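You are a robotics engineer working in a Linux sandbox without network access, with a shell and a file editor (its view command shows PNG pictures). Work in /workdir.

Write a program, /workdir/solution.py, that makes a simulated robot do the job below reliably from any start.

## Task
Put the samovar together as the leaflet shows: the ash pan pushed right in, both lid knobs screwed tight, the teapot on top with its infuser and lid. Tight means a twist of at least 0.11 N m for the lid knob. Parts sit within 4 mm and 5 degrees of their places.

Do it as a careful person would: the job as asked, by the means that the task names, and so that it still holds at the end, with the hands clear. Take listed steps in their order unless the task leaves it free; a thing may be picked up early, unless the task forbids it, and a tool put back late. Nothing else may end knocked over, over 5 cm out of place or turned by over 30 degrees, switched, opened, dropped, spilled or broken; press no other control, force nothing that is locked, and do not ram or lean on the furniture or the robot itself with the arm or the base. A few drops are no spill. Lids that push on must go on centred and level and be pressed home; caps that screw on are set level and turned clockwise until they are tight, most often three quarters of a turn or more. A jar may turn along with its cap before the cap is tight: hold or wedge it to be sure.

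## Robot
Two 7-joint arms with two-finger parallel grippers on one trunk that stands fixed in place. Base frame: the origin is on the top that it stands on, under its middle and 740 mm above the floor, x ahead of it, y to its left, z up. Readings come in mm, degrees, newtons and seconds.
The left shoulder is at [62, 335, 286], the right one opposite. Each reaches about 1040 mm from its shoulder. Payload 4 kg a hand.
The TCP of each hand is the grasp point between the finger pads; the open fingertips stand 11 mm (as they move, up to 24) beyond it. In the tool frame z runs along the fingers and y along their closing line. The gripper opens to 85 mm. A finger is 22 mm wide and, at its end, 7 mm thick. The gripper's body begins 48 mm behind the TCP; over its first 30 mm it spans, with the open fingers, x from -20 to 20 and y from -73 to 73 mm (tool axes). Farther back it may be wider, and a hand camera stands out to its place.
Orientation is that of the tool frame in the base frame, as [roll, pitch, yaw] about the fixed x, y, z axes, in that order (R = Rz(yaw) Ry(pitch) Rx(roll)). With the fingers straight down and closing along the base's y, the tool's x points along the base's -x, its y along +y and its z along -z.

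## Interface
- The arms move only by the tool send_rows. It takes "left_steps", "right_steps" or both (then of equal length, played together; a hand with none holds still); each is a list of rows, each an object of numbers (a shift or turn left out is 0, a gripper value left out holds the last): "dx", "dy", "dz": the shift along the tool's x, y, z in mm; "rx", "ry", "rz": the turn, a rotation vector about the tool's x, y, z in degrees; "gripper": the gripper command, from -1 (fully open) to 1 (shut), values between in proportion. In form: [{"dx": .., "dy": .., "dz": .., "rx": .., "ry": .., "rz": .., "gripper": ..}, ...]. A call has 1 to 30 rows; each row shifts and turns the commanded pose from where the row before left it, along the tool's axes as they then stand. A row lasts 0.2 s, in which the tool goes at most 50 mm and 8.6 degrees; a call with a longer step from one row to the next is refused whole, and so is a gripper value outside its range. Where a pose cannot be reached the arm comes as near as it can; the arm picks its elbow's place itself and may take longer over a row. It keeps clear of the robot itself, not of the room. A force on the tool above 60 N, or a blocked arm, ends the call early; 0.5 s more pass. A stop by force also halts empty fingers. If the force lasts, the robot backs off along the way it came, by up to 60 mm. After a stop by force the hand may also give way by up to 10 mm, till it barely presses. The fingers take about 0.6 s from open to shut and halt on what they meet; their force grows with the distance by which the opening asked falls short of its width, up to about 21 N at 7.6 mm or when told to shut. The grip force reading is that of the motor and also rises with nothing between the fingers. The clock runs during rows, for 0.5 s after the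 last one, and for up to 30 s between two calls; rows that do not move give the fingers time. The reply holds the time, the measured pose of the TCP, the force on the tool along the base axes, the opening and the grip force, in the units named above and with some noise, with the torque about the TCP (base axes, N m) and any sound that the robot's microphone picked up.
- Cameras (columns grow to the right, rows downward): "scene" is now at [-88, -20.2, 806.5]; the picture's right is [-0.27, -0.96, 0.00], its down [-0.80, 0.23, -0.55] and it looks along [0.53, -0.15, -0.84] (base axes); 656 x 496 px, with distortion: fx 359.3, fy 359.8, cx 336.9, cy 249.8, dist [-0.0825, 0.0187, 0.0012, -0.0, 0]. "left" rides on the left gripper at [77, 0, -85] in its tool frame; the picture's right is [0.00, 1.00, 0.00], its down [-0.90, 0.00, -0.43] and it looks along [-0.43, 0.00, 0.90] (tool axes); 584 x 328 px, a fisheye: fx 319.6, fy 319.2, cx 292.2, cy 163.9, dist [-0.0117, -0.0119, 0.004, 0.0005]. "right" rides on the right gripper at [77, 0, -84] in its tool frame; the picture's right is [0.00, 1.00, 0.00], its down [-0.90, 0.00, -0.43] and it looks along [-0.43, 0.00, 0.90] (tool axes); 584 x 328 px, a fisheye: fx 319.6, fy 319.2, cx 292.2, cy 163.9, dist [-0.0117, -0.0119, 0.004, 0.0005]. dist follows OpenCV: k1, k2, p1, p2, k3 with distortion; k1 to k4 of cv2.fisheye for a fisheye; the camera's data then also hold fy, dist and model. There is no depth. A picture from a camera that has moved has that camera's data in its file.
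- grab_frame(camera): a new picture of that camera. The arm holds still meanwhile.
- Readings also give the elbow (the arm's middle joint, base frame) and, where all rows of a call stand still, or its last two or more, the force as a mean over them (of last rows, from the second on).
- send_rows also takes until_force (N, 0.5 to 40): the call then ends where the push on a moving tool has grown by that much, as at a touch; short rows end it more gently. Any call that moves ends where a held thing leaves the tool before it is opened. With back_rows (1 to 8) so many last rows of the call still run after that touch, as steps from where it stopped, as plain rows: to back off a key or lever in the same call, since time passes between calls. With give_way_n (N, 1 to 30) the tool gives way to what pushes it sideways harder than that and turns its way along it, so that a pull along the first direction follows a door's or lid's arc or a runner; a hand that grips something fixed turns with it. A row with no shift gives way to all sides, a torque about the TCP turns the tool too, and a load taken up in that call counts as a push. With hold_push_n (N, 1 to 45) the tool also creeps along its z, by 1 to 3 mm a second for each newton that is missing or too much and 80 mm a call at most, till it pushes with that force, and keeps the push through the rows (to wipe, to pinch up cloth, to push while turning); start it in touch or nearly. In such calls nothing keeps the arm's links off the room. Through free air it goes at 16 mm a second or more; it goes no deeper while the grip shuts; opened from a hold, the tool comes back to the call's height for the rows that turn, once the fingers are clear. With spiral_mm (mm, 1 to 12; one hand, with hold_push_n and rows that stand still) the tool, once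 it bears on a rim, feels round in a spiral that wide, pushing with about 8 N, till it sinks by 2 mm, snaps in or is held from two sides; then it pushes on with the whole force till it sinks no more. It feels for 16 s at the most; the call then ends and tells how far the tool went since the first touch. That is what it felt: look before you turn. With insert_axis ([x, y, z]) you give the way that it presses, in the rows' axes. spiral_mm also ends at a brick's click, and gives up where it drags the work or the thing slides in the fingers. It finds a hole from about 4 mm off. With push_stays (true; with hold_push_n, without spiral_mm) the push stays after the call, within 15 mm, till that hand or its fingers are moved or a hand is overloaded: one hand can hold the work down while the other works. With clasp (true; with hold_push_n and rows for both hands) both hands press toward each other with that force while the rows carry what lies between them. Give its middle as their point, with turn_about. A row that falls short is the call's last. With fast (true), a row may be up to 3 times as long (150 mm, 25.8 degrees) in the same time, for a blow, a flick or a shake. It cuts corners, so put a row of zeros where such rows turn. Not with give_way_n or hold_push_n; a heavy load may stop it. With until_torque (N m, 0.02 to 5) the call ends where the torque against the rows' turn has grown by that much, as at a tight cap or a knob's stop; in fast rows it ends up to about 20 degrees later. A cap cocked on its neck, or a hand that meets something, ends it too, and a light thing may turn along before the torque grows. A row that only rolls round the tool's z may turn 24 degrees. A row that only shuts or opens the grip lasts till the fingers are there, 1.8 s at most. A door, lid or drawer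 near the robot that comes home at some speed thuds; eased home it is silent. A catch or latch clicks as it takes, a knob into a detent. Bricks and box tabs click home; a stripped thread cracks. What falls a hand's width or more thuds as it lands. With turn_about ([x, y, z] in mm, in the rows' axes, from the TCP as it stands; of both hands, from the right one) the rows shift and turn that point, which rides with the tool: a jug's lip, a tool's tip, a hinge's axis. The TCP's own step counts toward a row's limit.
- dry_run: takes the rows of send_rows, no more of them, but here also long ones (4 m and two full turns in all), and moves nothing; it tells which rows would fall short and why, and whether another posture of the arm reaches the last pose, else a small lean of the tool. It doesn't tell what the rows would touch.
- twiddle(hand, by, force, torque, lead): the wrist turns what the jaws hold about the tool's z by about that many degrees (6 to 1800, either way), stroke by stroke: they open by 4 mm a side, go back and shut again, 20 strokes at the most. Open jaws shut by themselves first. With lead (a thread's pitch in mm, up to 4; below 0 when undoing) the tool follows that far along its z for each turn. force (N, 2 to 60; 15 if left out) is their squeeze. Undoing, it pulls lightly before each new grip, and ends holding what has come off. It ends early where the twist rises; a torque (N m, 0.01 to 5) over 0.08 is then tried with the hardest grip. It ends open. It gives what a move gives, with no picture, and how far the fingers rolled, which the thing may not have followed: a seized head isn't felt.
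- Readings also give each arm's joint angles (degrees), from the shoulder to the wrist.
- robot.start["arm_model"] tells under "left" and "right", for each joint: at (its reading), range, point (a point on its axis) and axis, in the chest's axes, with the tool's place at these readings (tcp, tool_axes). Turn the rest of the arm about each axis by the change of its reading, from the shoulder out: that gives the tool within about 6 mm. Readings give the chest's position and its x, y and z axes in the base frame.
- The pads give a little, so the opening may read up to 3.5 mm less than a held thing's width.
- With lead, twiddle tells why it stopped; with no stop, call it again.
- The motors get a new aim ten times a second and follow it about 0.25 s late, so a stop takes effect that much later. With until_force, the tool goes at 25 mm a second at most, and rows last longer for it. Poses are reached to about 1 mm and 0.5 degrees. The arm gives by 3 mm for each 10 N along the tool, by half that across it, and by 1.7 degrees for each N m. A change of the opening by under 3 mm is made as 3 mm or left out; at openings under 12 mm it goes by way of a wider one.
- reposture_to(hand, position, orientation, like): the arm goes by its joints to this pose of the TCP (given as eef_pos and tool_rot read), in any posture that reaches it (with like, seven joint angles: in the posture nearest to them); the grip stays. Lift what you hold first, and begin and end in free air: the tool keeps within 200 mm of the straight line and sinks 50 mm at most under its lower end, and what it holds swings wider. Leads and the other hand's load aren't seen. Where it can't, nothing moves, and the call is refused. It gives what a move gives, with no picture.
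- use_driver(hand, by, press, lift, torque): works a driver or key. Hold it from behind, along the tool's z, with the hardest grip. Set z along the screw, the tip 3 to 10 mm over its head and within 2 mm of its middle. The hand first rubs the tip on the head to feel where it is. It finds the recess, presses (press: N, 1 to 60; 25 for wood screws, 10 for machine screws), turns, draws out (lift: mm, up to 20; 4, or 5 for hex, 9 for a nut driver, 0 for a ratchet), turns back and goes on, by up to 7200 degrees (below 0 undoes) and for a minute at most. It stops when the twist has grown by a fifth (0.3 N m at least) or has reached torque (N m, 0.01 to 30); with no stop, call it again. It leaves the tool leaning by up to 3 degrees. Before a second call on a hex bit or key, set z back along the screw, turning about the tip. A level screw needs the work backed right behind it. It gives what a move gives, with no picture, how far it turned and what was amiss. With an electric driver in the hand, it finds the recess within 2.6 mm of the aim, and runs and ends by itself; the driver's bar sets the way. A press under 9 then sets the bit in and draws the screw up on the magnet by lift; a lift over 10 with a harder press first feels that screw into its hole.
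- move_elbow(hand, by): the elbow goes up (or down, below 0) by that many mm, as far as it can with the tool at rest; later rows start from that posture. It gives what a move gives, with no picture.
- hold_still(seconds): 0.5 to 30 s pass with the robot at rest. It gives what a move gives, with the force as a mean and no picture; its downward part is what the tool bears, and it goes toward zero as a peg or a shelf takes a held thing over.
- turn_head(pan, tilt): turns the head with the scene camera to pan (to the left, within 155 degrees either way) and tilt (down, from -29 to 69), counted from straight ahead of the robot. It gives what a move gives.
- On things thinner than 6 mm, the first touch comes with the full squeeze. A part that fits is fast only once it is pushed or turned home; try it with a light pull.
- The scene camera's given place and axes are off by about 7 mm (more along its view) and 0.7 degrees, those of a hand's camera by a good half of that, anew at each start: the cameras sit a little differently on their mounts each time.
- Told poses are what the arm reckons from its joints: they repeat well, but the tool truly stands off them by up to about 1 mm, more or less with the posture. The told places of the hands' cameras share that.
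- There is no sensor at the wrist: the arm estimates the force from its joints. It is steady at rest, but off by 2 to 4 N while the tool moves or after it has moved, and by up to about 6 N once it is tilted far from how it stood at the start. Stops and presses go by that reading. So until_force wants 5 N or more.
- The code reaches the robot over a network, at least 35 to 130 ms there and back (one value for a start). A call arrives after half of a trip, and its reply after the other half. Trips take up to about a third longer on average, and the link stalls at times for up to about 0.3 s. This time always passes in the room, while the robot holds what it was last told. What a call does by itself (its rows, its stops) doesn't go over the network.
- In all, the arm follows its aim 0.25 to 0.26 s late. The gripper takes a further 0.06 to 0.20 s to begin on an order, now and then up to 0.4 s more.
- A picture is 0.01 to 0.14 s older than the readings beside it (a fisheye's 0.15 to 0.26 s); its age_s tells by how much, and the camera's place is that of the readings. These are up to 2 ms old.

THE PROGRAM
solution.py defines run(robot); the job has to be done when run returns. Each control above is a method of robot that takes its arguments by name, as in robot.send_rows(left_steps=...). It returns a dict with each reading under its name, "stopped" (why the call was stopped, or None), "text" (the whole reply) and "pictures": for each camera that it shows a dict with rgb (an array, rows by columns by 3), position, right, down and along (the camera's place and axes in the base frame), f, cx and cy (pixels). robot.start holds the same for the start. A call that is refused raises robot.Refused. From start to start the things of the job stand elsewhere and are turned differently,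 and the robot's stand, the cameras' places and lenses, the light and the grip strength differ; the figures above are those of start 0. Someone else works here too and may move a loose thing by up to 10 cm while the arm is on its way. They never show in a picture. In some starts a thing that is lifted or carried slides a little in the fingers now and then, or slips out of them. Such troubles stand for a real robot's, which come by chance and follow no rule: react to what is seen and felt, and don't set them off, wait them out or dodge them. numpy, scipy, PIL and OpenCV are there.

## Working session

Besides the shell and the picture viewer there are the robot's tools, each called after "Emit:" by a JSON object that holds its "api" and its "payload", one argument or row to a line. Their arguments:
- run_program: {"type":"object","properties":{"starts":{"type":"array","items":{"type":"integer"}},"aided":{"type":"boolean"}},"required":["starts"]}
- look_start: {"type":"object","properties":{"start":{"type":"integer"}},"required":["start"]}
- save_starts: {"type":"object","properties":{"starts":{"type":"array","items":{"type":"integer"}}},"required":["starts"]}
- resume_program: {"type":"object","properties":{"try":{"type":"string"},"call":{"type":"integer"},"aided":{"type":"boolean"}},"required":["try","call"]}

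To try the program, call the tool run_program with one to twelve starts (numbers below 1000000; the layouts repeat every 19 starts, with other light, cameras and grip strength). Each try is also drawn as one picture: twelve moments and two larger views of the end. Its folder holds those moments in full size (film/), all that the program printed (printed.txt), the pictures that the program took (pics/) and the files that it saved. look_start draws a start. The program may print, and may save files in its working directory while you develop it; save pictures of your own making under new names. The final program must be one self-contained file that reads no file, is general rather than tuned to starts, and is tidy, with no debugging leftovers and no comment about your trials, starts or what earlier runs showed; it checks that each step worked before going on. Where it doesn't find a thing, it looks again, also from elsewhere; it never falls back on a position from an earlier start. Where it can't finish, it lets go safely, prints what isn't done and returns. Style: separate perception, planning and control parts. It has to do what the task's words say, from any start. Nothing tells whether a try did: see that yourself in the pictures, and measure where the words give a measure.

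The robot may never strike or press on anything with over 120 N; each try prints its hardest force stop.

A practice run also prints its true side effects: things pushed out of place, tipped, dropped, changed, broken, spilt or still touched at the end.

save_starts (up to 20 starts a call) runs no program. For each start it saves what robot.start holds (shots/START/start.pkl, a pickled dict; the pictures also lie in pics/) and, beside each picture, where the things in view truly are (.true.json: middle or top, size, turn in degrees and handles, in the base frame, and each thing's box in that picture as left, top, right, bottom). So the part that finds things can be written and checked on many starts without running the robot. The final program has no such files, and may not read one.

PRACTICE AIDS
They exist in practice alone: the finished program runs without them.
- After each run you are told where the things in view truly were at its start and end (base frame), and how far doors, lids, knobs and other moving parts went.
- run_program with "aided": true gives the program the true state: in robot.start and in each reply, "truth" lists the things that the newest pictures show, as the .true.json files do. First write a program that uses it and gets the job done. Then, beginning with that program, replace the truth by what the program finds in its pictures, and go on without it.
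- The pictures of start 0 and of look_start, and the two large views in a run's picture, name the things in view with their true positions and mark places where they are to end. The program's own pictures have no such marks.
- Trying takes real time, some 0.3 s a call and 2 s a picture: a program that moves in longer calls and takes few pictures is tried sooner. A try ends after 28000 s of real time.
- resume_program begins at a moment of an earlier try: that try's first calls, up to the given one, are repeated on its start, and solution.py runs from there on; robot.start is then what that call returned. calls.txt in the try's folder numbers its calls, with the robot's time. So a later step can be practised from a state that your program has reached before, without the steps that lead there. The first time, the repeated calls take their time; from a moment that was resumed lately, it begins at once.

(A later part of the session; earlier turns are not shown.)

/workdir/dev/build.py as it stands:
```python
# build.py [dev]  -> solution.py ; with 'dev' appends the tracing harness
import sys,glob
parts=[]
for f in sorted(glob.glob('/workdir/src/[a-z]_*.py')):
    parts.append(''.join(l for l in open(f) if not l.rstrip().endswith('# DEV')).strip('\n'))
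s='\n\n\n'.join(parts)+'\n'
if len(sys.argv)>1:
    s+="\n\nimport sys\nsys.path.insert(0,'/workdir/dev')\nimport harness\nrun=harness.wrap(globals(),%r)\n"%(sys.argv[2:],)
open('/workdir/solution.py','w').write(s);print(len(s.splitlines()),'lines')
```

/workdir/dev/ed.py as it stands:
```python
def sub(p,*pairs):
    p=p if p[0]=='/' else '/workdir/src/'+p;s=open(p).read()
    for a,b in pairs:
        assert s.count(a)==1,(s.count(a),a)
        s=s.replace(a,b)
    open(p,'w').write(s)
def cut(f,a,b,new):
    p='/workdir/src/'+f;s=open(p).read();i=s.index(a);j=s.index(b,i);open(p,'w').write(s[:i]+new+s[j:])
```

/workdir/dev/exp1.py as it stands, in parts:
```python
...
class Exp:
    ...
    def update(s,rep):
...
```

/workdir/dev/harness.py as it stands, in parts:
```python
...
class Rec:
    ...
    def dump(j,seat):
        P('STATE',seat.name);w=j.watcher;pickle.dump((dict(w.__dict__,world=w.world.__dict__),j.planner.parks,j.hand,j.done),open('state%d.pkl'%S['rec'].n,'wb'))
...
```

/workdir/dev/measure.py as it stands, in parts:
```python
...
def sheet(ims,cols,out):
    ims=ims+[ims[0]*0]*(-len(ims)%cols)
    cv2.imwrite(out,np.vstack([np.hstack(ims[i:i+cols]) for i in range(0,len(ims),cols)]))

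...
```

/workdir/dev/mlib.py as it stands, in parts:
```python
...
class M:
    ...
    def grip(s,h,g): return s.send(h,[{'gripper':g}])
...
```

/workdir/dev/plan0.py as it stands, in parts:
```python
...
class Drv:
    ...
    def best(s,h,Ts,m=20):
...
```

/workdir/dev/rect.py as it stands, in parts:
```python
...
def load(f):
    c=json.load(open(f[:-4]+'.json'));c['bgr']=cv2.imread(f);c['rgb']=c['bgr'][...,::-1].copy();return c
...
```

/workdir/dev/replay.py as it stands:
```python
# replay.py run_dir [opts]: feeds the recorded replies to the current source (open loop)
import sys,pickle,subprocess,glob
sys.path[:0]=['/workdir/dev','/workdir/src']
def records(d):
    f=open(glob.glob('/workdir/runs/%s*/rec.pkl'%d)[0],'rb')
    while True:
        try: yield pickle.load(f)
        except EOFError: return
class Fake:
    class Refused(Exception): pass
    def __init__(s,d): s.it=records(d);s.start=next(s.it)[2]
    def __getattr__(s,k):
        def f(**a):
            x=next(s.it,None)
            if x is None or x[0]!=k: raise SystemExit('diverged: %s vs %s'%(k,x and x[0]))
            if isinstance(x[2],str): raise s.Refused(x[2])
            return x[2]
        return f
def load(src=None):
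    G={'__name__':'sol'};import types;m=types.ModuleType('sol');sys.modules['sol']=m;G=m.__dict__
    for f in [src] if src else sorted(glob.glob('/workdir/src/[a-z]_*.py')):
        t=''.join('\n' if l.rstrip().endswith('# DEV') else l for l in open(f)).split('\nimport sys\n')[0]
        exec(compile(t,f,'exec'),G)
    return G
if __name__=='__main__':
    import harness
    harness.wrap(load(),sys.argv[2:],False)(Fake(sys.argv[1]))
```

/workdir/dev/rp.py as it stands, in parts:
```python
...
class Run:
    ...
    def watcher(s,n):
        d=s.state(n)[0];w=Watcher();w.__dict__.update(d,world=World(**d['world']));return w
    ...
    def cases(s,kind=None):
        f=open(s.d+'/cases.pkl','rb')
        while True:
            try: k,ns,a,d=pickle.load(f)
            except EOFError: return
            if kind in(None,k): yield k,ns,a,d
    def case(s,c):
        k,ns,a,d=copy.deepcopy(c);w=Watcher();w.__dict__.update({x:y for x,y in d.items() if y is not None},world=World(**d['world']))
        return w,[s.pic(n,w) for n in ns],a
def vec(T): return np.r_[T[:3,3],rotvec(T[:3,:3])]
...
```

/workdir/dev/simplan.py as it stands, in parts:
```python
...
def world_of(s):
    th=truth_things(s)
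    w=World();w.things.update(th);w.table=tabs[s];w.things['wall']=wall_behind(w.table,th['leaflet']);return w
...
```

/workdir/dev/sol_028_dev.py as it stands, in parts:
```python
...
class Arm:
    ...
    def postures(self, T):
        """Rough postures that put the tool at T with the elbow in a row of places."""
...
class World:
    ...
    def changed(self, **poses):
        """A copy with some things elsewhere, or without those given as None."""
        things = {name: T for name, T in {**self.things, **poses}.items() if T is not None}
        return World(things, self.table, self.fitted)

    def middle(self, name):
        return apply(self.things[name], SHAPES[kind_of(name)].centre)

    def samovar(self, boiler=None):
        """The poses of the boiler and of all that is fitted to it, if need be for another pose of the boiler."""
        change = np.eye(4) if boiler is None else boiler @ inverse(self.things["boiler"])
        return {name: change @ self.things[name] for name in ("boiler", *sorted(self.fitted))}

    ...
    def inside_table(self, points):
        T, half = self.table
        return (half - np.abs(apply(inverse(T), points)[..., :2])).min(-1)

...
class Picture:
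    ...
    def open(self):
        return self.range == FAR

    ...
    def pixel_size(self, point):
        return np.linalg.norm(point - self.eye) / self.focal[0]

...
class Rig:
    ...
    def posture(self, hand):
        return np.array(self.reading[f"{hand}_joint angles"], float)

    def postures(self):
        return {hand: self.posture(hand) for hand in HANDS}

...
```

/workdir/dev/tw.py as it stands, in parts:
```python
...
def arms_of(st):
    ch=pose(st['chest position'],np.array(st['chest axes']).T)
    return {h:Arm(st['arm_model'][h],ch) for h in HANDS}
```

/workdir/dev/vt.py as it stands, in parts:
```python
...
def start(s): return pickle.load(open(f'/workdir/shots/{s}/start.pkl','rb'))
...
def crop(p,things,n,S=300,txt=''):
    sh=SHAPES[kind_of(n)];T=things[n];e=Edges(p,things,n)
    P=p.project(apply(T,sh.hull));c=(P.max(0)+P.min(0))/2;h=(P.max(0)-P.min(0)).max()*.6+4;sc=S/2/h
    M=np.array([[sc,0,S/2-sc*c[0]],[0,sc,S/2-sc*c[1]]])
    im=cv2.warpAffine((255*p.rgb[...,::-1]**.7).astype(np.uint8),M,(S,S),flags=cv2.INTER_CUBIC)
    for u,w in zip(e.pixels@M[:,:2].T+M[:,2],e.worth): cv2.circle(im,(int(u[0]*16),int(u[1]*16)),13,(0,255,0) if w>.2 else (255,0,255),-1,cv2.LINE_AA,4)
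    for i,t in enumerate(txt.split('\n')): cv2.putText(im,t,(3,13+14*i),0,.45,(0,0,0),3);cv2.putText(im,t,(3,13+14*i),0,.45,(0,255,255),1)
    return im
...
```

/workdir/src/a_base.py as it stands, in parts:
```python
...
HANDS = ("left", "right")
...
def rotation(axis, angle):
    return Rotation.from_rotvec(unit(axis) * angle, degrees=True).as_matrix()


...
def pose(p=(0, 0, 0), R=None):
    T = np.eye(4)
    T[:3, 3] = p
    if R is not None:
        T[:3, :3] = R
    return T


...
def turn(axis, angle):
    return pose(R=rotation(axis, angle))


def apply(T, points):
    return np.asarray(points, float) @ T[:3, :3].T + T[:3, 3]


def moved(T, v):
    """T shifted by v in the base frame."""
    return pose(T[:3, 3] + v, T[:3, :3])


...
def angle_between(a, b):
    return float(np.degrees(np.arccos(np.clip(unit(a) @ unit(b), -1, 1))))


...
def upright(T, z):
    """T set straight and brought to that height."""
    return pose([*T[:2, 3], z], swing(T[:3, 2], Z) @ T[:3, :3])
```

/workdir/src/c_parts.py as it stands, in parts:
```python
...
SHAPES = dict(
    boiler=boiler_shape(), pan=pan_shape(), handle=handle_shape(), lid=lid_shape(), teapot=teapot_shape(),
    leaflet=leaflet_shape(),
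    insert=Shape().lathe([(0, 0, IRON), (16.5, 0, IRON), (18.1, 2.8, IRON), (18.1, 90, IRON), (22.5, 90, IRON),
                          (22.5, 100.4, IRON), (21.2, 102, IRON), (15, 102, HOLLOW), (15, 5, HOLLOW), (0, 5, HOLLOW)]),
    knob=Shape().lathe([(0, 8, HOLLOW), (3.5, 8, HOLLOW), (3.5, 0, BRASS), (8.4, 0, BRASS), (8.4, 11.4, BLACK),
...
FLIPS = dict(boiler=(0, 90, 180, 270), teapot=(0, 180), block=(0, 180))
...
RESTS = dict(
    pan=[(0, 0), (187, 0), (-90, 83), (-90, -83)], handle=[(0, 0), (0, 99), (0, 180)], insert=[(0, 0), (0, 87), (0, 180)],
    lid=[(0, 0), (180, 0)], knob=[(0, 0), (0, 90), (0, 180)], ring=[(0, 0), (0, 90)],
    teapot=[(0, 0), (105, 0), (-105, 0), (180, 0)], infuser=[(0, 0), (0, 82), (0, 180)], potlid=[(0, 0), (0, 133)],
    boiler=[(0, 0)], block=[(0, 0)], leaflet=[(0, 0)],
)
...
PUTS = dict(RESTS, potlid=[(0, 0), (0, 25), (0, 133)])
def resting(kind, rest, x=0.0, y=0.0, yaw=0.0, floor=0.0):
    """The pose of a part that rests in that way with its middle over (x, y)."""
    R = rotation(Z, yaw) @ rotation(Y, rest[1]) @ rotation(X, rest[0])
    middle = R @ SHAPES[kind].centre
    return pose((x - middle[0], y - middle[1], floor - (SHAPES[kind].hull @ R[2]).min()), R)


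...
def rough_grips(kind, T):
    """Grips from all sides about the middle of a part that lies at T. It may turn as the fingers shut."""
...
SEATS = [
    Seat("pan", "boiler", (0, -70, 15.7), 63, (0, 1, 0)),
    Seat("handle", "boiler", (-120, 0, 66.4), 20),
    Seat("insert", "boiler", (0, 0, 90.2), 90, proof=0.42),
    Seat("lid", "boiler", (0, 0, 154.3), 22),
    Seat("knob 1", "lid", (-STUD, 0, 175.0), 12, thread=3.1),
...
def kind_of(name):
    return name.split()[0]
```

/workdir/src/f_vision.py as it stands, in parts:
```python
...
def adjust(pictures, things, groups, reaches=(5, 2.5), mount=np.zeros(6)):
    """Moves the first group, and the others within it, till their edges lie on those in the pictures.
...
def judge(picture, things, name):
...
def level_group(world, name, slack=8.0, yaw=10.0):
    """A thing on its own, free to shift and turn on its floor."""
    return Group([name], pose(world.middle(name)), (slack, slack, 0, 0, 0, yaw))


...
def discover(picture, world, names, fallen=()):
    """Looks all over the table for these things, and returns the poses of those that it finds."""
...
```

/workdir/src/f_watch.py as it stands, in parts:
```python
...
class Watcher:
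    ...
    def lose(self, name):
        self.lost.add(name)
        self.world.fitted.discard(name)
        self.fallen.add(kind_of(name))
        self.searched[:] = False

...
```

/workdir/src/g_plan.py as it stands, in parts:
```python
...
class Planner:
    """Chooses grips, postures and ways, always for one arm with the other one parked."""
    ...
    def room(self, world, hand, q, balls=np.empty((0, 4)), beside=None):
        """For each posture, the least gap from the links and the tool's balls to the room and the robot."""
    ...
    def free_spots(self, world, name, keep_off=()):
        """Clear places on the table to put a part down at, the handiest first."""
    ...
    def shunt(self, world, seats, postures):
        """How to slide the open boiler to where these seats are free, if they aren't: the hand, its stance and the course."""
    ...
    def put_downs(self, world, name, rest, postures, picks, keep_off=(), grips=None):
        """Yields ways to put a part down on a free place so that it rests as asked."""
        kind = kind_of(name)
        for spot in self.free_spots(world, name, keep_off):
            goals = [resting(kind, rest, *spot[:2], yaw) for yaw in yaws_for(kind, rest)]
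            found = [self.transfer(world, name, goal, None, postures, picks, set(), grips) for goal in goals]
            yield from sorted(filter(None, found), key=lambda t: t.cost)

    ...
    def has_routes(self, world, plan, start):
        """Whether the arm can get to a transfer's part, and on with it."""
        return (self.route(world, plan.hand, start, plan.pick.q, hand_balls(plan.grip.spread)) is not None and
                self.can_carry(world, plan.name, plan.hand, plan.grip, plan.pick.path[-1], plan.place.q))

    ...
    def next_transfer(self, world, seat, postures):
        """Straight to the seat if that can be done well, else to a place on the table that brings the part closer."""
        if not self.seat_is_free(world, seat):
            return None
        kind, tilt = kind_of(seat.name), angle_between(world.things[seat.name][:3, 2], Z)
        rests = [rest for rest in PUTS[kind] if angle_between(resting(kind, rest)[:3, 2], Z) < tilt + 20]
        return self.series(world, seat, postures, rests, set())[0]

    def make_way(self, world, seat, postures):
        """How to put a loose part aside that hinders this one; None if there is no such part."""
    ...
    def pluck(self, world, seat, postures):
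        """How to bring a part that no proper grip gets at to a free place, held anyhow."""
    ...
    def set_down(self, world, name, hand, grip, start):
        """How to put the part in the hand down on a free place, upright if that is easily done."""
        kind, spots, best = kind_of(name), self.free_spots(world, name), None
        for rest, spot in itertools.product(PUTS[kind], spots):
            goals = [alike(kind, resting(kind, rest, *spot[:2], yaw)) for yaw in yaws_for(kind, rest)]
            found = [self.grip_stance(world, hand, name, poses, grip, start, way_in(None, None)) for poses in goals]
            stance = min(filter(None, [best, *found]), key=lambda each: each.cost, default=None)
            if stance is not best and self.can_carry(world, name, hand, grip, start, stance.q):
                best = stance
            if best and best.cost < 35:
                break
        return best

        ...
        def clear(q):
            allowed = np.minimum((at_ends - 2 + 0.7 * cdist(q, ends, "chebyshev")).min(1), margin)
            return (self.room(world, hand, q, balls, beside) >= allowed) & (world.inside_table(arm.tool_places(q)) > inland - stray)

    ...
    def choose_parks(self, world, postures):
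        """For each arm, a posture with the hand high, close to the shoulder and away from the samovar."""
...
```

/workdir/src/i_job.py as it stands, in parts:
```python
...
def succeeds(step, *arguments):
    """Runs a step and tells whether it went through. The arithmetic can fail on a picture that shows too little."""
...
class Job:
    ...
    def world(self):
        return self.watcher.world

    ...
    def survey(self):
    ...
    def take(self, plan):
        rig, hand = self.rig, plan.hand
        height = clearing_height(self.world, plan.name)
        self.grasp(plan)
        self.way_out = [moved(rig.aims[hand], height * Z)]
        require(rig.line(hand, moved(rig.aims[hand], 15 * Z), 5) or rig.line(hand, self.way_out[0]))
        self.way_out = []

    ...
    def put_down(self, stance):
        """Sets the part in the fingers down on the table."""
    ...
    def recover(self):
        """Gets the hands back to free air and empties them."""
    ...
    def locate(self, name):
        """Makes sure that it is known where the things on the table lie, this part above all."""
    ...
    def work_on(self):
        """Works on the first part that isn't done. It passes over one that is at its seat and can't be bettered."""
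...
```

```bash
cd /workdir; cat dev/simplan.py; cat dev/tw.py | head -50
```

```text
from tw import *
from e_camera import *
np.set_printoptions(suppress=True,linewidth=200)
tabs=pickle.load(open('/workdir/dev/tables.pkl','rb'))
import os;LADEN=not os.environ.get('NL');EDGE=[]
def world_of(s):
    th=truth_things(s)
    w=World();w.things.update(th);w.table=tabs[s];w.things['wall']=wall_behind(w.table,th['leaflet']);return w
def sim(s,w=None,verbose=True):
    st=pickle.load(open(f'/workdir/shots/{s}/start.pkl','rb'));A=arms_of(st)
    w=w or world_of(s);P=Planner(A);q={h:np.array(st[h+'_joint angles']) for h in HANDS}
    P.choose_parks(w,q);print('==',s,'boiler',w.things['boiler'][:2,3].round(),'slot faces',round(heading(-w.things['boiler'][:3,1])),'leaflet',w.things['leaflet'][:2,3].round(),'parks',P.parks['left'][0],P.parks['right'][0]);q=dict(P.parks);tot=0;bad=0
    for seat in SEATS[:1] if sys.argv[1]=='p' else SEATS:
        if seat.name not in w.things: continue
        goal=w.things['boiler']@pose(seat.place)
        for k in range(7):
            t0=time.time();name=seat.name
            if name=='pan' and not P.seat_is_free(w,seat,85):
                sh=P.shunt(w,seat,q,75)
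                if sh:
                    print('  SHUNT',sh[0],sh[1].q.round(),(sh[2][-1]-sh[2][0])[:2,3].round(),round(wrap(heading(sh[2][-1][:3,0])-heading(sh[2][0][:3,0]))),'%.1f s'%(time.time()-t0));w.things['boiler']=sh[2][-1];continue
                print('  no shunt %.1f s'%(time.time()-t0))
            t=P.next_transfer(w,seat,q)
            if t is None:
                r=P.make_way(w,seat,q)
                if r is None: print('  NO PLAN',name,round(time.time()-t0,1));bad+=1;break
                t=r;name=t.name
            t1=time.time();h=t.hand;o=other(h)
            r0=P.route(w,o,q[o],P.parks[o],hand_balls(85),q[h]) if np.abs(q[o]-P.parks[o]).max()>1 else [q[o]]
            tt=0 if r0 is None else np.abs(np.diff([q[o],*r0],axis=0)).max(1).sum()
            q[o]=P.parks[o]
            r1=P.route(w,h,q[h],t.pick.q,hand_balls(t.grip.spread))
            w2=w.changed(**{name:None})
            r2=P.route(w2,h,t.pick.path[-1],t.place.q,np.vstack([hand_balls(t.grip.width),load_balls(kind_of(name),inverse(t.grip.T))]),laden=LADEN)
            if r2 is not None:
                qq=np.vstack([np.linspace(a,b,int(np.abs(a-b).max())+2) for a,b in zip([t.pick.path[-1],*r2],r2)]);pp=A[h].tool_places(qq);e=w.inside_table(pp)
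                EDGE.append((s,name,round(min(e[0],e[-1])),round(e.min()),len(qq),round(pp[:,2].max()),len(r2)))
            L=[None if r is None else (len(r),int(np.abs(np.diff([a,*r],axis=0)).max(1).sum())) for a,r in ((q[h],r1),(t.pick.path[-1],r2))]
            tot+=tt+sum(l[1] for l in L if l);fail=r0 is None or None in L
            w.things[name]=t.place.T@inverse(t.grip.T);q[h]=t.place.path[-1];bad+=fail
            if verbose or fail or t.cost>80 or t1-t0>6 or (not t.seated and 'knob' not in name): print('  %-8s %-5s %s lean %4d cost %3d (%2d %2d) %s  plan %.1f route %.1f'%(name,h,'seat' if t.seated else str(w.middle(name).round()),t.grip.lean,t.cost,t.pick.cost,t.place.cost,L,t1-t0,time.time()-t1),t.pick.q.round(),t.place.q.round(),'ROUTEFAIL' if fail else '')
            if t.place.brace: print('     brace',round(t.place.brace.cost),t.place.brace.q.round(),'y',round(t.grip.T[1,3]),'route',P.route(w.changed(pan=None),o,q[o],t.place.brace.q,hand_balls(60),t.place.q) is not None)
            if t.seated: break
        w.fitted.add(seat.name)
    print('  joint travel time',round(tot/15),'bad',bad)
if __name__=='__main__':
    for s in map(int,sys.argv[2:]): sim(s,verbose=sys.argv[1] in 'vp')
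    print([e for e in EDGE if e[3]<min(e[2],200)-16]);print('deg',np.mean([e[4] for e in EDGE]),'z',np.mean([e[5] for e in EDGE]),'legs',np.mean([e[6] for e in EDGE]),len(EDGE))
# truth world for planner tests
import sys,json,pickle,time
sys.path[:0]=['/workdir/src','/workdir/dev']
from g_plan import *
NAMES={'samovar boiler':'boiler','ash pan':'pan','tap handle':'handle','charcoal insert':'insert','boiler lid':'lid','teapot ring':'ring','enamel teapot':'teapot','tea infuser':'infuser','teapot lid':'potlid','lid knob':'knob','small parts block':'block','samovar leaflet':'leaflet'}
def truth_pose(t):
    k=NAMES[t['name']]
    R=rotation(Z,t['yaw'])@rotation(X,t['tilt'])
    return pose(np.array(t['centre'])-R@SHAPES[k].centre,R)
def truth_things(s):
    th={}
    for c in ('scene','left','right'):
        for t in json.load(open(f'/workdir/shots/{s}/pics/000_{c}.true.json'))['things']:
            th[t['name'],tuple(t['centre'])]=t
    out={};n=0
    for t in th.values():
        k=NAMES[t['name']]
        if k=='knob': n+=1;k+=' %d'%n
        out[k]=truth_pose(t)
    return out
def arms_of(st):
    ch=pose(st['chest position'],np.array(st['chest axes']).T)
    return {h:Arm(st['arm_model'][h],ch) for h in HANDS}
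```

```bash
cd /workdir; cat > dev/simplan2.py <<'E'
from simplan import *
def trial(s,seed,mode):
    st=pickle.load(open(f'/workdir/shots/{s}/start.pkl','rb'));A=arms_of(st);r=np.random.default_rng(seed*100+s)
    w=world_of(s);P=Planner(A);P.choose_parks(w,{h:np.array(st[h+'_joint angles']) for h in HANDS});q=dict(P.parks)
    bases=np.array([a.shoulder[:2] for a in A.values()])
    def ok(name,T,m):
        pts=apply(T,SHAPES[kind_of(name)].skin)
        return w.changed(**{name:None}).room(pts,0.,table=False)>m and w.inside_table(pts).min()>5 and cdist(pts[:,:2],bases).min()>62
    def shove(name):
        for _ in range(200):
            c=pose(w.middle(name));T=moved(c@turn(Z,r.uniform(-20,20))@inverse(c)@w.things[name],rotation(Z,360*r.random())@X*r.uniform(60,100))
            if ok(name,T,10): w.things[name]=T;return
    def drop(name):
        k=kind_of(name)
        for _ in range(200):
            a=r.random();p=a*w.middle(name)+(1-a)*w.middle('boiler')+r.normal(0,110,3)
            T=resting(k,RESTS[k][r.integers(len(RESTS[k])) if k!='lid' else 0],*p[:2],360*r.random())
            if ok(name,T,1): w.things[name]=T;return
    if mode=='b': shove('boiler')
    log=[];t0=time.time()
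    for i,seat in enumerate(SEATS):
        if seat.name in w.things:
            if mode=='m': shove(seat.name)
            if mode=='d': drop(seat.name)
            for k in range(9):
                if sh:=P.shunt(w,SEATS[i:],q): w.things.update(w.samovar(sh[2][-1]));log.append('S');continue
                t=P.next_transfer(w,seat,q) or P.make_way(w,seat,q) or P.pluck(w,seat,q)
                if t is None: break
                w.things[t.name]=t.place.T@inverse(t.grip.T)
                if not t.seated and t.name=='potlid' and w.things['potlid'][2,2]>.85: w.things['potlid']=upright(w.things['potlid'],0.)
                if t.seated: break
            if t is None or not t.seated:
                log.append('FAIL[%s k%d at %s tilt %d]'%(seat.name,k,w.middle(seat.name).round(),angle_between(w.things[seat.name][:3,2],Z)));pickle.dump((w,P,seat,q),open(f'/tmp/fail_{mode}{s}_{seed}_{i}.pkl','wb'))
            else: log.append('%d:%d'%(k,t.cost) if k or t.cost>60 else '.')
        w.things[seat.name]=w.things['boiler']@pose(seat.place);w.fitted.add(seat.name)
    print(mode,s,seed,w.things['boiler'][:2,3].round(),' '.join(log),'%.0fs'%(time.time()-t0),flush=True)
if __name__=='__main__':
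    for seed in map(int,sys.argv[2:]):
        for s in range(19): trial(s,seed,sys.argv[1])
E
(dev/py dev/simplan2.py b 0 1 2 > /tmp/sb.txt 2>&1 &) ; (dev/py dev/simplan2.py d 0 1 > /tmp/sd.txt 2>&1 &); sleep 570; cat /tmp/sb.txt /tmp/sd.txt
```

```text
b 0 0 [ 463. -276.] 1:61 1:22 . . 1:15 1:19 . . . 0:81 11s
b 1 0 [489. -84.] 1:65 . . . 2:13 2:12 . . . . 15s
b 2 0 [365. 141.] S 2:74 . . . 1:13 1:13 . . . . 11s
b 3 0 [281. 182.] 1:86 . . . 1:18 1:13 . . . . 52s
b 4 0 [245. 233.] 0:78 . . . 1:19 1:12 . . . . 7s
b 5 0 [446.  -2.] 0:67 . . . 1:12 1:12 . . . . 7s
b 6 0 [159. 187.] 1:94 . . . 1:11 1:10 . . . . 74s
b 7 0 [459.  78.] S 2:78 . . . 1:14 1:13 . . . . 24s
b 8 0 [312. 154.] 0:79 . . . 2:14 1:15 . . . . 31s
b 9 0 [310.  91.] 1:84 . . . 1:13 1:12 . . . . 39s
b 10 0 [354. 189.] 1:61 . . . 2:15 1:16 . . . . 26s
b 11 0 [313.  73.] 0:61 . . . 2:12 1:13 . . . . 29s
b 12 0 [346. 165.] S S 3:63 . . . 2:14 1:16 . . . . 30s
b 13 0 [576.  67.] 1:83 . . . 2:12 1:14 . . . . 43s
b 14 0 [272. 169.] 0:81 . . . 1:16 2:18 . . . . 12s
b 15 0 [333. 172.] S 2:68 . . . 2:17 1:16 . . . . 17s
b 16 0 [220. 224.] S 1:68 . . . 1:16 1:26 . . . . 17s
b 17 0 [410. 354.] S 1:73 . . . 1:17 1:17 . . . . 16s
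b 18 0 [284.  76.] 1:82 . . . 1:14 . . . . . 41s
b 0 1 [ 509. -282.] S 3:62 1:23 . . 1:15 1:20 . . . 0:76 20s
b 1 1 [500. -84.] S 2:65 . . . 2:13 2:12 . . . . 25s
b 2 1 [266.  48.] 1:72 . . . 1:10 1:9 . . . . 13s
d 0 0 [ 383. -201.] S 1:79 2:22 . . 3:11 1:13 . 0:70 . . 120s
```

```bash
sleep 575; tail -n +23 /tmp/sb.txt | grep -c . ; grep FAIL /tmp/sb.txt; cat /tmp/sd.txt; ps aux | grep simplan2 | head -3
```

```text
17
d 0 0 [ 383. -201.] S 1:79 2:22 . . 3:11 1:13 . 0:70 . . 120s
agent     9865  0.0  0.0   4320  2664 ?        S    11:43   0:00 grep simplan2
```

```bash
cd /workdir; kill -INT 9837; sleep 1; grep -v "^    " /tmp/sd.txt | tail -22 | cut -c1-150; cat > /tmp/t.py <<'E'
from simplan2 import *
import g_plan
def timed(n):
    f=getattr(Planner,n)
    def w(s,world,seat,*a):
        t=time.time();r=f(s,world,seat,*a);print(n,seat.name,world.middle(seat.name).round(),'%.0f'%angle_between(world.things[seat.name][:3,2],Z),'%.0fs'%(time.time()-t),r and (r.name,r.seated,r.grip.lean,round(r.cost)),flush=True);return r
    setattr(Planner,n,w)
for n in('next_transfer','make_way','pluck'): timed(n)
trial(1,0,'d')
E
timeout 560 dev/py /tmp/t.py
```

```text
d 0 0 [ 383. -201.] S 1:79 2:22 . . 3:11 1:13 . 0:70 . . 120s
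next_transfer pan [ 638. -228.   13.] 173 65s None
next_transfer pan [ 638. -228.   13.] 173 62s None
next_transfer pan [ 638. -228.   13.] 173 60s None
next_transfer pan [ 638. -228.   13.] 173 68s None
next_transfer pan [ 638. -228.   13.] 173 64s None
next_transfer pan [ 638. -228.   13.] 173 68s None
make_way pan [ 638. -228.   13.] 173 322s None
pluck pan [ 638. -228.   13.] 173 1s ('pan', False, 0, 60)
next_transfer pan [350. 150.  13.] 173 70s None
next_transfer pan [350. 150.  13.] 173 67s None
```

```bash
cd /workdir; pkill -f "simplan2.py d"; grep -c . /tmp/sb.txt; grep FAIL /tmp/sb.txt; cat > /tmp/e.py <<'E'
from ed import *
sub('c_parts.py',("pan=[(0, 0), (187, 0),","pan=[(0, 0), (-90, 0), (187, 0),"))
E
dev/py /tmp/e.py; cat > dev/resttest.py <<'E'
from simplan2 import *
s=5
st=pickle.load(open(f'/workdir/shots/{s}/start.pkl','rb'));A=arms_of(st)
w=world_of(s);P=Planner(A);P.choose_parks(w,{h:np.array(st[h+'_joint angles']) for h in HANDS});q=dict(P.parks)
while sh:=P.shunt(w,SEATS,q): w.things.update(w.samovar(sh[2][-1]))
for seat in SEATS:
    k=kind_of(seat.name)
    for rest in RESTS[k][1:] if k in sys.argv[1:] and seat.name!='knob 2' else []:
        w.things[seat.name]=resting(k,rest,*P.free_spots(w,seat.name)[0][:2],40);log=[];t0=time.time()
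        for i in range(5):
            t=P.next_transfer(w,seat,q)
            if not t: log.append('pluck');t=P.pluck(w,seat,q)
            if not t: break
            w.things[t.name]=T=t.place.T@inverse(t.grip.T);log.append('l%d w%d c%d >%d'%(t.grip.lean,t.grip.width,t.cost,angle_between(T[:3,2],Z)+.5))
            if t.seated: break
        print(k,rest,'OK' if t and t.seated else 'FAIL',log,'%.0fs'%(time.time()-t0),flush=True)
    w.things[seat.name]=w.things['boiler']@pose(seat.place);w.fitted.add(seat.name)
E
(timeout 560 dev/py dev/resttest.py pan > /tmp/a.txt 2>&1 &); timeout 560 dev/py dev/resttest.py handle insert knob ring teapot infuser; cat /tmp/a.txt
```

```text
50
handle (0, 99) OK ['l60 w29 c80 >0', 'l0 w29 c18 >0'] 4s
handle (0, 180) OK ['l150 w9 c134 >99', 'l-45 w29 c79 >0', 'l0 w29 c19 >0'] 85s
insert (0, 87) OK ['l-45 w45 c68 >0', 'l0 w45 c19 >0'] 6s
insert (0, 180) OK ['pluck', 'l-40 w44 c66 >87', 'l-30 w45 c72 >0'] 33s
knob (0, 90) OK ['l90 w21 c57 >90', 'l45 w21 c57 >0', 'l0 w21 c10 >0'] 22s
knob (0, 180) OK ['pluck', 'l-40 w21 c68 >90', 'l90 w21 c55 >90', 'l45 w21 c57 >0', 'l0 w21 c10 >0'] 49s
ring (0, 90) OK ['l45 w57 c47 >0'] 1s
teapot (105, 0) OK ['l60 w51 c59 >0', 'l0 w51 c10 >0'] 1s
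teapot (-105, 0) OK ['l-60 w51 c111 >0'] 1s
teapot (180, 0) FAIL ['pluck'] 1s
infuser (0, 82) OK ['l30 w51 c56 >0'] 1s
infuser (0, 180) OK ['pluck', 'l-40 w51 c75 >82', 'l60 w51 c59 >0', 'l0 w51 c18 >0'] 31s
pan (-90, 0) OK ['l90 w14 c58 >90', 'l45 w14 c63 >0'] 37s
pan (187, 0) OK ['l165 w14 c146 >90', 'l60 w14 c78 >0', 'l-30 w14 c69 >0'] 54s
pan (-90, 83) OK ['pluck', 'l-20 w27 c56 >90', 'l45 w14 c63 >0'] 7s
pan (-90, -83) OK ['pluck', 'l20 w27 c62 >90', 'l60 w14 c87 >0', 'l-30 w14 c64 >0'] 35s
```

```bash
cd /workdir; grep -c . /tmp/sb.txt; grep FAIL /tmp/sb.txt; pkill -f simplan2; cat > /tmp/e.py <<'E'
from ed import *
sub('g_plan.py',("""        for rest, spot in itertools.product(PUTS[kind], spots):
""","""        for rest, spot in itertools.product(PUTS[kind], spots):
            if best and (best.cost < 35 or spot is spots[0]):
                break
"""),("""            if best and best.cost < 35:
                break
""",""),("upright if that is easily done","upright if that can be done"))
E
dev/py /tmp/e.py; cat > dev/panflip.py <<'E'
def _as(j):
    j.survey();k=int(abs(j.rig.robot.start['pictures']['scene']['f'])*1000)%3
    for rest in ((-90,0),[(187,0),(187,0),(-90,83)][k]):
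        for _ in range(3):
            def go():
                j.recover();j.locate('pan')
                g=rough_grips('pan',j.world.things['pan']) if rest[1] else None
                plan=next(p for p in j.planner.put_downs(j.world,'pan',rest,j.rig.postures(),{},(),g) if j.planner.has_routes(j.world,p,j.rig.posture(p.hand)))
                j.take(plan);j.put_down(plan.place)
            if succeeds(go): break
    print('FLIPPED %d'%k);j.watcher.lose('pan');j.planner.tried.clear()
    SEATS[1:]=[];j.work_on()
Job.assemble=_as
PATIENCE=10
E
python3 dev/build.py dev /workdir/dev/panflip.py
```

```text
57
2857 lines
```

Emit:
{"api": "run_program", "payload": {
  "starts": [231,232,233,234,235,236],
  "aided": true
}}

```text
start 231: the program ran to its end; ended at 398 s after 187 calls; force stops 0; side effects: none; picture: runs/035_start231/film.png
truly, at the start (base frame, mm): samovar boiler middle [326.0, 169.0, 90.0], turned -50.0 degrees; ash pan middle [579.0, 186.0, 14.0], turned 94.0 degrees; tap handle middle [448.0, -163.0, 24.0], turned 45.0 degrees; charcoal insert middle [580.0, 2.0, 51.0], turned -67.0 degrees; boiler lid middle [174.0, -61.0, 16.0], turned -10.0 degrees; teapot ring middle [397.0, 334.0, 16.0], turned -63.0 degrees; enamel teapot middle [592.0, 421.0, 36.0], turned 142.0 degrees; tea infuser middle [654.0, 254.0, 26.0], turned 46.0 degrees; teapot lid middle [520.0, 315.0, 16.0], turned 166.0 degrees; lid knob middle [358.0, -99.0, 11.0], turned 56.0 degrees; lid knob middle [484.0, 8.0, 11.0], turned 77.0 degrees; small parts block middle [409.0, -146.0, 15.0], turned 48.0 degrees; samovar leaflet middle [293.0, 567.0, 133.0], turned 61.0 degrees
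truly, at the end (base frame, mm): samovar boiler middle [335.0, 173.0, 90.0], turned -51.0 degrees; ash pan middle [315.0, 101.0, 29.0], turned -51.0 degrees; tap handle middle [448.0, -163.0, 24.0], turned 45.0 degrees; charcoal insert middle [580.0, 2.0, 51.0], turned -67.0 degrees; boiler lid middle [174.0, -61.0, 16.0], turned -10.0 degrees; teapot ring middle [397.0, 334.0, 16.0], turned -63.0 degrees; enamel teapot middle [592.0, 421.0, 36.0], turned 142.0 degrees; tea infuser middle [654.0, 254.0, 26.0], turned 46.0 degrees; teapot lid middle [520.0, 315.0, 16.0], turned 166.0 degrees; lid knob middle [358.0, -99.0, 11.0], turned 56.0 degrees; lid knob middle [484.0, 8.0, 11.0], turned 77.0 degrees; samovar leaflet middle [293.0, 567.0, 133.0], turned 61.0 degrees
52 the left arm finds no free way
113 FLIPPED 0
187 The samovar is assembled.
187 END real 983 s

start 232: the program ran to its end; ended at 355 s after 179 calls; force stops 0; side effects: none; picture: runs/035_start232/film.png
truly, at the start (base frame, mm): samovar boiler middle [325.0, 202.0, 90.0], turned 46.0 degrees; ash pan middle [580.0, 90.0, 14.0], turned -125.0 degrees; tap handle middle [220.0, -15.0, 24.0], turned -149.0 degrees; charcoal insert middle [514.0, -49.0, 51.0], turned -23.0 degrees; boiler lid middle [138.0, -122.0, 16.0], turned 56.0 degrees; teapot ring middle [714.0, 192.0, 16.0], turned 125.0 degrees; enamel teapot middle [638.0, 438.0, 36.0], turned 88.0 degrees; tea infuser middle [504.0, 315.0, 26.0], turned 94.0 degrees; teapot lid middle [812.0, 306.0, 16.0], turned 21.0 degrees; lid knob middle [352.0, 1.0, 27.0], turned -95.0 degrees; lid knob middle [443.0, -16.0, 11.0], turned 41.0 degrees; samovar leaflet middle [398.0, 598.0, 133.0], turned 51.0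 degrees; small parts block middle [349.0, -13.0, 15.0], turned 45.0 degrees
truly, at the end (base frame, mm): samovar boiler middle [321.0, 209.0, 90.0], turned 48.0 degrees; ash pan middle [394.0, 199.0, 29.0], turned 46.0 degrees; tap handle middle [220.0, -15.0, 24.0], turned -149.0 degrees; charcoal insert middle [514.0, -49.0, 51.0], turned -23.0 degrees; boiler lid middle [138.0, -122.0, 16.0], turned 56.0 degrees; teapot ring middle [714.0, 192.0, 16.0], turned 125.0 degrees; enamel teapot middle [638.0, 438.0, 36.0], turned 88.0 degrees; tea infuser middle [504.0, 315.0, 26.0], turned 94.0 degrees; teapot lid middle [812.0, 306.0, 16.0], turned 21.0 degrees; lid knob middle [352.0, 1.0, 27.0], turned -95.0 degrees; lid knob middle [443.0, -16.0, 11.0], turned 41.0 degrees; samovar leaflet middle [398.0, 598.0, 133.0], turned 51.0 degrees
77 the pan is not where it was
99 FLIPPED 2
104 there is no way to bring the pan to its seat
179 The samovar is assembled.
179 END real 756 s

start 233: the program ran to its end; ended at 471 s after 230 calls; force stops 0; side effects: none; picture: runs/035_start233/film.png
truly, at the start (base frame, mm): samovar boiler middle [369.0, 15.0, 90.0], turned -73.0 degrees; ash pan middle [427.0, -182.0, 14.0], turned -46.0 degrees; tap handle middle [444.0, -320.0, 24.0], turned 16.0 degrees; charcoal insert middle [233.0, -137.0, 51.0], turned -169.0 degrees; boiler lid middle [49.0, -173.0, 16.0], turned 10.0 degrees; teapot ring middle [596.0, -266.0, 16.0], turned 149.0 degrees; enamel teapot middle [837.0, -145.0, 36.0], turned -44.0 degrees; tea infuser middle [699.0, -93.0, 26.0], turned 2.0 degrees; teapot lid middle [700.0, -279.0, 16.0], turned -56.0 degrees; lid knob middle [224.0, -368.0, 11.0], turned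 173.0 degrees; lid knob middle [282.0, -374.0, 11.0], turned -150.0 degrees; samovar leaflet middle [601.0, 294.0, 133.0], turned 1.0 degrees; small parts block middle [213.0, -309.0, 15.0], turned 4.0 degrees
truly, at the end (base frame, mm): samovar boiler middle [326.0, 66.0, 90.0], turned -62.0 degrees; ash pan middle [293.0, 0.0, 30.0], turned -62.0 degrees; tap handle middle [444.0, -320.0, 24.0], turned 16.0 degrees; charcoal insert middle [233.0, -137.0, 51.0], turned -169.0 degrees; boiler lid middle [49.0, -173.0, 16.0], turned 10.0 degrees; teapot ring middle [596.0, -266.0, 16.0], turned 149.0 degrees; enamel teapot middle [837.0, -145.0, 36.0], turned -44.0 degrees; tea infuser middle [699.0, -93.0, 26.0], turned 2.0 degrees; teapot lid middle [700.0, -279.0, 16.0], turned -56.0 degrees; lid knob middle [224.0, -368.0, 11.0], turned 173.0 degrees; lid knob middle [282.0, -374.0, 11.0], turned -150.0 degrees; samovar leaflet middle [601.0, 294.0, 133.0], turned 1.0 degrees
78 FLIPPED 0
153 the pan is not where it was
230 The samovar is assembled.
230 END real 996 s

start 234: the program ran to its end; ended at 633 s after 284 calls; force stops 0; side effects: none; picture: runs/035_start234/film.png
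truly, at the start (base frame, mm): samovar boiler middle [160.0, 114.0, 90.0], turned 13.0 degrees; ash pan middle [469.0, 111.0, 14.0], turned -179.0 degrees; tap handle middle [420.0, -143.0, 24.0], turned -103.0 degrees; charcoal insert middle [348.0, -12.0, 51.0], turned 141.0 degrees; boiler lid middle [23.0, -180.0, 16.0], turned 42.0 degrees; teapot ring middle [602.0, 69.0, 16.0], turned 63.0 degrees; enamel teapot middle [449.0, 283.0, 36.0], turned 40.0 degrees; tea infuser middle [534.0, 198.0, 26.0], turned 62.0 degrees; teapot lid middle [708.0, 309.0, 16.0], turned -33.0 degrees; lid knob middle [219.0, -109.0, 27.0], turned 98.0 degrees; lid knob middle [380.0, -234.0, 11.0], turned 29.0 degrees; small parts block middle [256.0, -114.0, 15.0], turned 14.0 degrees; samovar leaflet middle [374.0, 519.0, 133.0], turned 40.0 degrees
truly, at the end (base frame, mm): samovar boiler middle [159.0, 171.0, 90.0], turned -84.0 degrees; ash pan middle [349.0, 118.0, 53.0], turned 155.0 degrees; tap handle middle [420.0, -143.0, 24.0], turned -103.0 degrees; charcoal insert middle [348.0, -12.0, 51.0], turned 141.0 degrees; boiler lid middle [23.0, -180.0, 16.0], turned 42.0 degrees; teapot ring middle [602.0, 69.0, 16.0], turned 63.0 degrees; enamel teapot middle [449.0, 283.0, 36.0], turned 40.0 degrees; tea infuser middle [534.0, 198.0, 26.0], turned 62.0 degrees; teapot lid middle [708.0, 309.0, 16.0], turned -33.0 degrees; lid knob middle [219.0, -109.0, 27.0], turned 98.0 degrees; lid knob middle [380.0, -234.0, 11.0], turned 29.0 degrees; samovar leaflet middle [374.0, 519.0, 133.0], turned 40.0 degrees
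78 FLIPPED 2
135 the samovar is not where it was
135 the fingers did not get hold of the boiler's rim
254 there is no way to bring the pan to its seat
276 the pan is not where it was
282 the pan lies otherwise than planned
284 Not done: pan
284 END real 1321 s

start 235: the program ran to its end; ended at 787 s after 314 calls; force stops 0; side effects: none; picture: runs/035_start235/film.png
truly, at the start (base frame, mm): samovar boiler middle [396.0, 111.0, 90.0], turned -136.0 degrees; ash pan middle [628.0, 140.0, 14.0], turned 49.0 degrees; tap handle middle [267.0, -232.0, 24.0], turned -136.0 degrees; charcoal insert middle [306.0, 201.0, 51.0], turned 58.0 degrees; boiler lid middle [153.0, -98.0, 16.0], turned 78.0 degrees; teapot ring middle [212.0, 183.0, 16.0], turned -136.0 degrees; enamel teapot middle [585.0, 487.0, 36.0], turned -2.0 degrees; tea infuser middle [603.0, 281.0, 26.0], turned -14.0 degrees; teapot lid middle [837.0, 385.0, 16.0], turned -161.0 degrees; lid knob middle [448.0, -136.0, 11.0], turned -119.0 degrees; lid knob middle [498.0, -30.0, 11.0], turned -11.0 degrees; small parts block middle [379.0, -135.0, 15.0], turned 48.0 degrees; samovar leaflet middle [373.0, 596.0, 133.0], turned 58.0 degrees
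truly, at the end (base frame, mm): samovar boiler middle [369.0, 133.0, 90.0], turned -98.0 degrees; ash pan middle [303.0, 99.0, 23.0], turned 82.0 degrees; tap handle middle [267.0, -232.0, 24.0], turned -136.0 degrees; charcoal insert middle [306.0, 201.0, 51.0], turned 58.0 degrees; boiler lid middle [153.0, -98.0, 16.0], turned 78.0 degrees; teapot ring middle [212.0, 183.0, 16.0], turned -136.0 degrees; enamel teapot middle [585.0, 487.0, 36.0], turned -2.0 degrees; tea infuser middle [603.0, 281.0, 26.0], turned -14.0 degrees; teapot lid middle [837.0, 385.0, 16.0], turned -161.0 degrees; lid knob middle [448.0, -136.0, 11.0], turned -119.0 degrees; lid knob middle [498.0, -30.0, 11.0], turned -11.0 degrees; samovar leaflet middle [373.0, 596.0, 133.0], turned 58.0 degrees
79 FLIPPED 1
119 in row 3 (left hand): the held thing left the tool; 
150 the pan lies otherwise than planned
226 the pan does not sit right
232 the pan is not at its seat
270 the pan is nowhere on the table
274 the pan is not at its seat
312 the pan is nowhere on the table
314 Not done: pan
314 END real 1632 s

start 236: the program ran to its end; ended at 444 s after 189 calls; force stops 0; side effects: none; picture: runs/035_start236/film.png
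truly, at the start (base frame, mm): samovar boiler middle [324.0, 82.0, 90.0], turned 41.0 degrees; ash pan middle [505.0, 77.0, 14.0], turned -45.0 degrees; tap handle middle [333.0, -284.0, 24.0], turned 103.0 degrees; charcoal insert middle [343.0, -86.0, 51.0], turned 74.0 degrees; boiler lid middle [126.0, -138.0, 16.0], turned -105.0 degrees; teapot ring middle [470.0, 252.0, 16.0], turned -10.0 degrees; enamel teapot middle [626.0, 421.0, 36.0], turned 3.0 degrees; tea infuser middle [561.0, 171.0, 26.0], turned -3.0 degrees; teapot lid middle [800.0, 300.0, 16.0], turned 62.0 degrees; lid knob middle [361.0, -237.0, 11.0], turned 159.0 degrees; lid knob middle [485.0, -167.0, 11.0], turned -70.0 degrees; small parts block middle [362.0, -171.0, 15.0], turned 44.0 degrees; samovar leaflet middle [341.0, 511.0, 133.0], turned 48.0 degrees
truly, at the end (base frame, mm): samovar boiler middle [319.0, 89.0, 90.0], turned 42.0 degrees; ash pan middle [392.0, 72.0, 29.0], turned 41.0 degrees; tap handle middle [333.0, -284.0, 24.0], turned 103.0 degrees; charcoal insert middle [343.0, -86.0, 51.0], turned 74.0 degrees; boiler lid middle [126.0, -138.0, 16.0], turned -105.0 degrees; teapot ring middle [470.0, 252.0, 16.0], turned -10.0 degrees; enamel teapot middle [626.0, 421.0, 36.0], turned 3.0 degrees; tea infuser middle [561.0, 171.0, 26.0], turned -3.0 degrees; teapot lid middle [800.0, 300.0, 16.0], turned 62.0 degrees; lid knob middle [361.0, -237.0, 11.0], turned 159.0 degrees; lid knob middle [485.0, -167.0, 11.0], turned -70.0 degrees; samovar leaflet middle [341.0, 511.0, 133.0], turned 48.0 degrees
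84 the pan is not where it was
110 FLIPPED 2
117 there is no way to bring the pan to its seat
189 The samovar is assembled.
189 END real 952 s
```

```bash
cd /workdir; W=150 dev/l 035_start234 78 290 | grep "TAKE\|Trouble\|SHUNT" | cut -c1-75; W=150 dev/l 035_start235 118 236 | grep -v "LOOK"
```

```text
[79] SHUNT right [0 0 0 0 0 -50]
[105] SHUNT right [27.88 74.98 0 0 0 -0]
[130] SHUNT left [35.44 18.54 0 0 0 0]
[135] Trouble: the samovar is not where it was
[135] Trouble: the fingers did not get hold of the boiler's rim
[144] SHUNT right [0 0 0 0 0 -50]
[172] SHUNT right [0 0 0 0 0 -25]
[198] SHUNT right [0 0 0 0 0 -25]
[224] SHUNT right [0 0 0 0 0 -25]
[254] Trouble: there is no way to bring the pan to its seat
[255] TAKE pan right table [365 119] lean -20 w 34.332290291817365 cost 52 
[276] Trouble: the pan is not where it was
[277] TAKE pan left table [450 118] lean 45 w 14 cost 76 [70 43 0 94 30 80 
[282] Trouble: the pan lies otherwise than planned
[119] Trouble: stopped in row 3 (left hand): the held thing left the tool; the commanded pose is now the measured one
[121] review scene changed ['pan 11'] missing []
[121] TAKE pan left table [580 134] lean 135 w 14 cost 95 [50 54 0 77 39 69 51] [1 56 0 61 -38 90 129]
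[127] measure pan [571.8 117.8 14.5] 1.00/0.68/0.94 0.69/0.68/0.94 <pan [-3.2 -3.2 1.5] yaw 0.6 tilt 172.7/173>
[143] measure pan [573.4 124.2 49.1] 0.76/0.60/0.84 1.00/0.86/0.80 <pan [-1.6 0.2 -3.9] yaw 0.5 tilt 90.9/90>
[144] TAKE pan right seat lean 45 w 14 cost 66 [39 38 16 110 -107 33 -53] [92 47 -14 98 56 70 -148]
[150] Trouble: the pan lies otherwise than planned
[151] TAKE pan left table [575 88] lean 30 w 14 cost 54 [-11 72 -10 41 -36 103 -52] [38 60 0 54 23 85 -134]
[161] measure pan [577.5 129.4 51.7] 1.00/0.54/0.95 1.00/0.67/0.95 <pan [2.5 5.4 -1.3] yaw 179.5 tilt 86.7/90>
[169] in fingers pan [-0.95 0.55 1.65 0 0 -0] 0.94/0.62/0.94 op 14.0 <pan [0 2 6] yaw -179.2 tilt 0.1/177>
[177] measure pan [575.1 125.7 13.9] 1.00/0.53/0.95 1.00/0.55/0.95 <pan [0.1 1.7 0.9] yaw -180.0 tilt 0.0/173>
[178] TAKE pan right seat lean 45 w 14 cost 67 [1 56 -25 87 -43 36 111] [92 47 -14 98 56 71 -148]
[187] measure pan [576.2 124.9 13.9] 1.00/0.63/0.96 1.00/0.57/0.96 <pan [1.2 0.9 0.9] yaw 179.9 tilt 0.0/173>
[198] in fingers pan [-0.08 -0.26 0.08 0 0 -0] 0.96/0.47/0.89 op 14.0 <pan [0.3 -0.1 1.6] yaw 179.8 tilt 0.1/173>
[209] in fingers pan [4.06 -0.36 -4.07 0 0 -0] 0.97/0.46/0.93 op 14.0 <pan [-0.2 0.2 0.8] yaw 179.8 tilt 0.1/173>
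[219] pan short -1.0
[226] inspect pan off [-1.14 -3.54 0 0 0 0.44] 0.34/0.45/0.82 0.38/0.56/0.94 <pan [-1.3 1.9 6.6] yaw -179.8 tilt 0.0/179>
[226] Trouble: the pan does not sit right
[232] Trouble: the pan is not at its seat
```

```bash
cd /workdir; cat > /tmp/t.py <<'E'
from rp import *
R=Run('035_start235');ims=[]
for c in R.cases('review'):
    n=c[1][-1]
    if 144<n<190 and R.L[n][1]['camera']!='scene':
        w,ps,a=R.case(c);p=ps[0];W=w.world
        th=adjust([p], W.things, [level_group(W, 'pan', 3, 4)], (4, 2));v=judge(p,th,'pan')
        print(n,w.grain['pan']/p.pixel_size(W.middle('pan')),v)
        ims.append(crop(p,th,'pan',txt='%d %.2f'%(n,v.quality)))
        for fl in ([0],[0,180]):
            FLIPS['pan']=fl
            T=discover(p,W.changed(pan=None),['pan'],{'pan'}).get('pan')
            if T is not None: v=judge(p,{**th,'pan':T},'pan');print('  ',vec(T),v.quality);ims.append(crop(p,{**th,'pan':T},'pan',txt='%.2f'%v.quality))
sheet(ims,3)
E
dev/py /tmp/t.py
```

```text
150 1.0369041613050731 Verdict(share=0.9733333333333334, edges=np.float64(0.3989331030517176), colours=np.float32(0.870518), area=np.float64(7400.560466039433))
   [569.3  113.22  62.27 -85.8   22.51 -23.74] 0.7729645954029277
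   [569.3  113.22  62.27 -85.8   22.51 -23.74] 0.7729645954029277
158 1.1262025278116756 Verdict(share=1.0, edges=np.float64(0.608854798108956), colours=np.float32(0.96857214), area=np.float64(9938.041432700647))
   [ 581.75  136.31   62.7   -28.36 -111.26  111.26] 0.7470111184459228
   [ 581.75  136.31   62.7   -28.36 -111.26  111.26] 0.7470111184459228
184 0.9085405705022076 Verdict(share=1.0, edges=np.float64(0.6685982938553992), colours=np.float32(0.92522323), area=np.float64(7376.862786373824))
   [ 575.98  115.23   27.62   -0.5  -179.64   10.99] 0.8173066522600719
   [ 575.98  115.23   27.62   -0.5  -179.64   10.99] 0.8173066522600719
```

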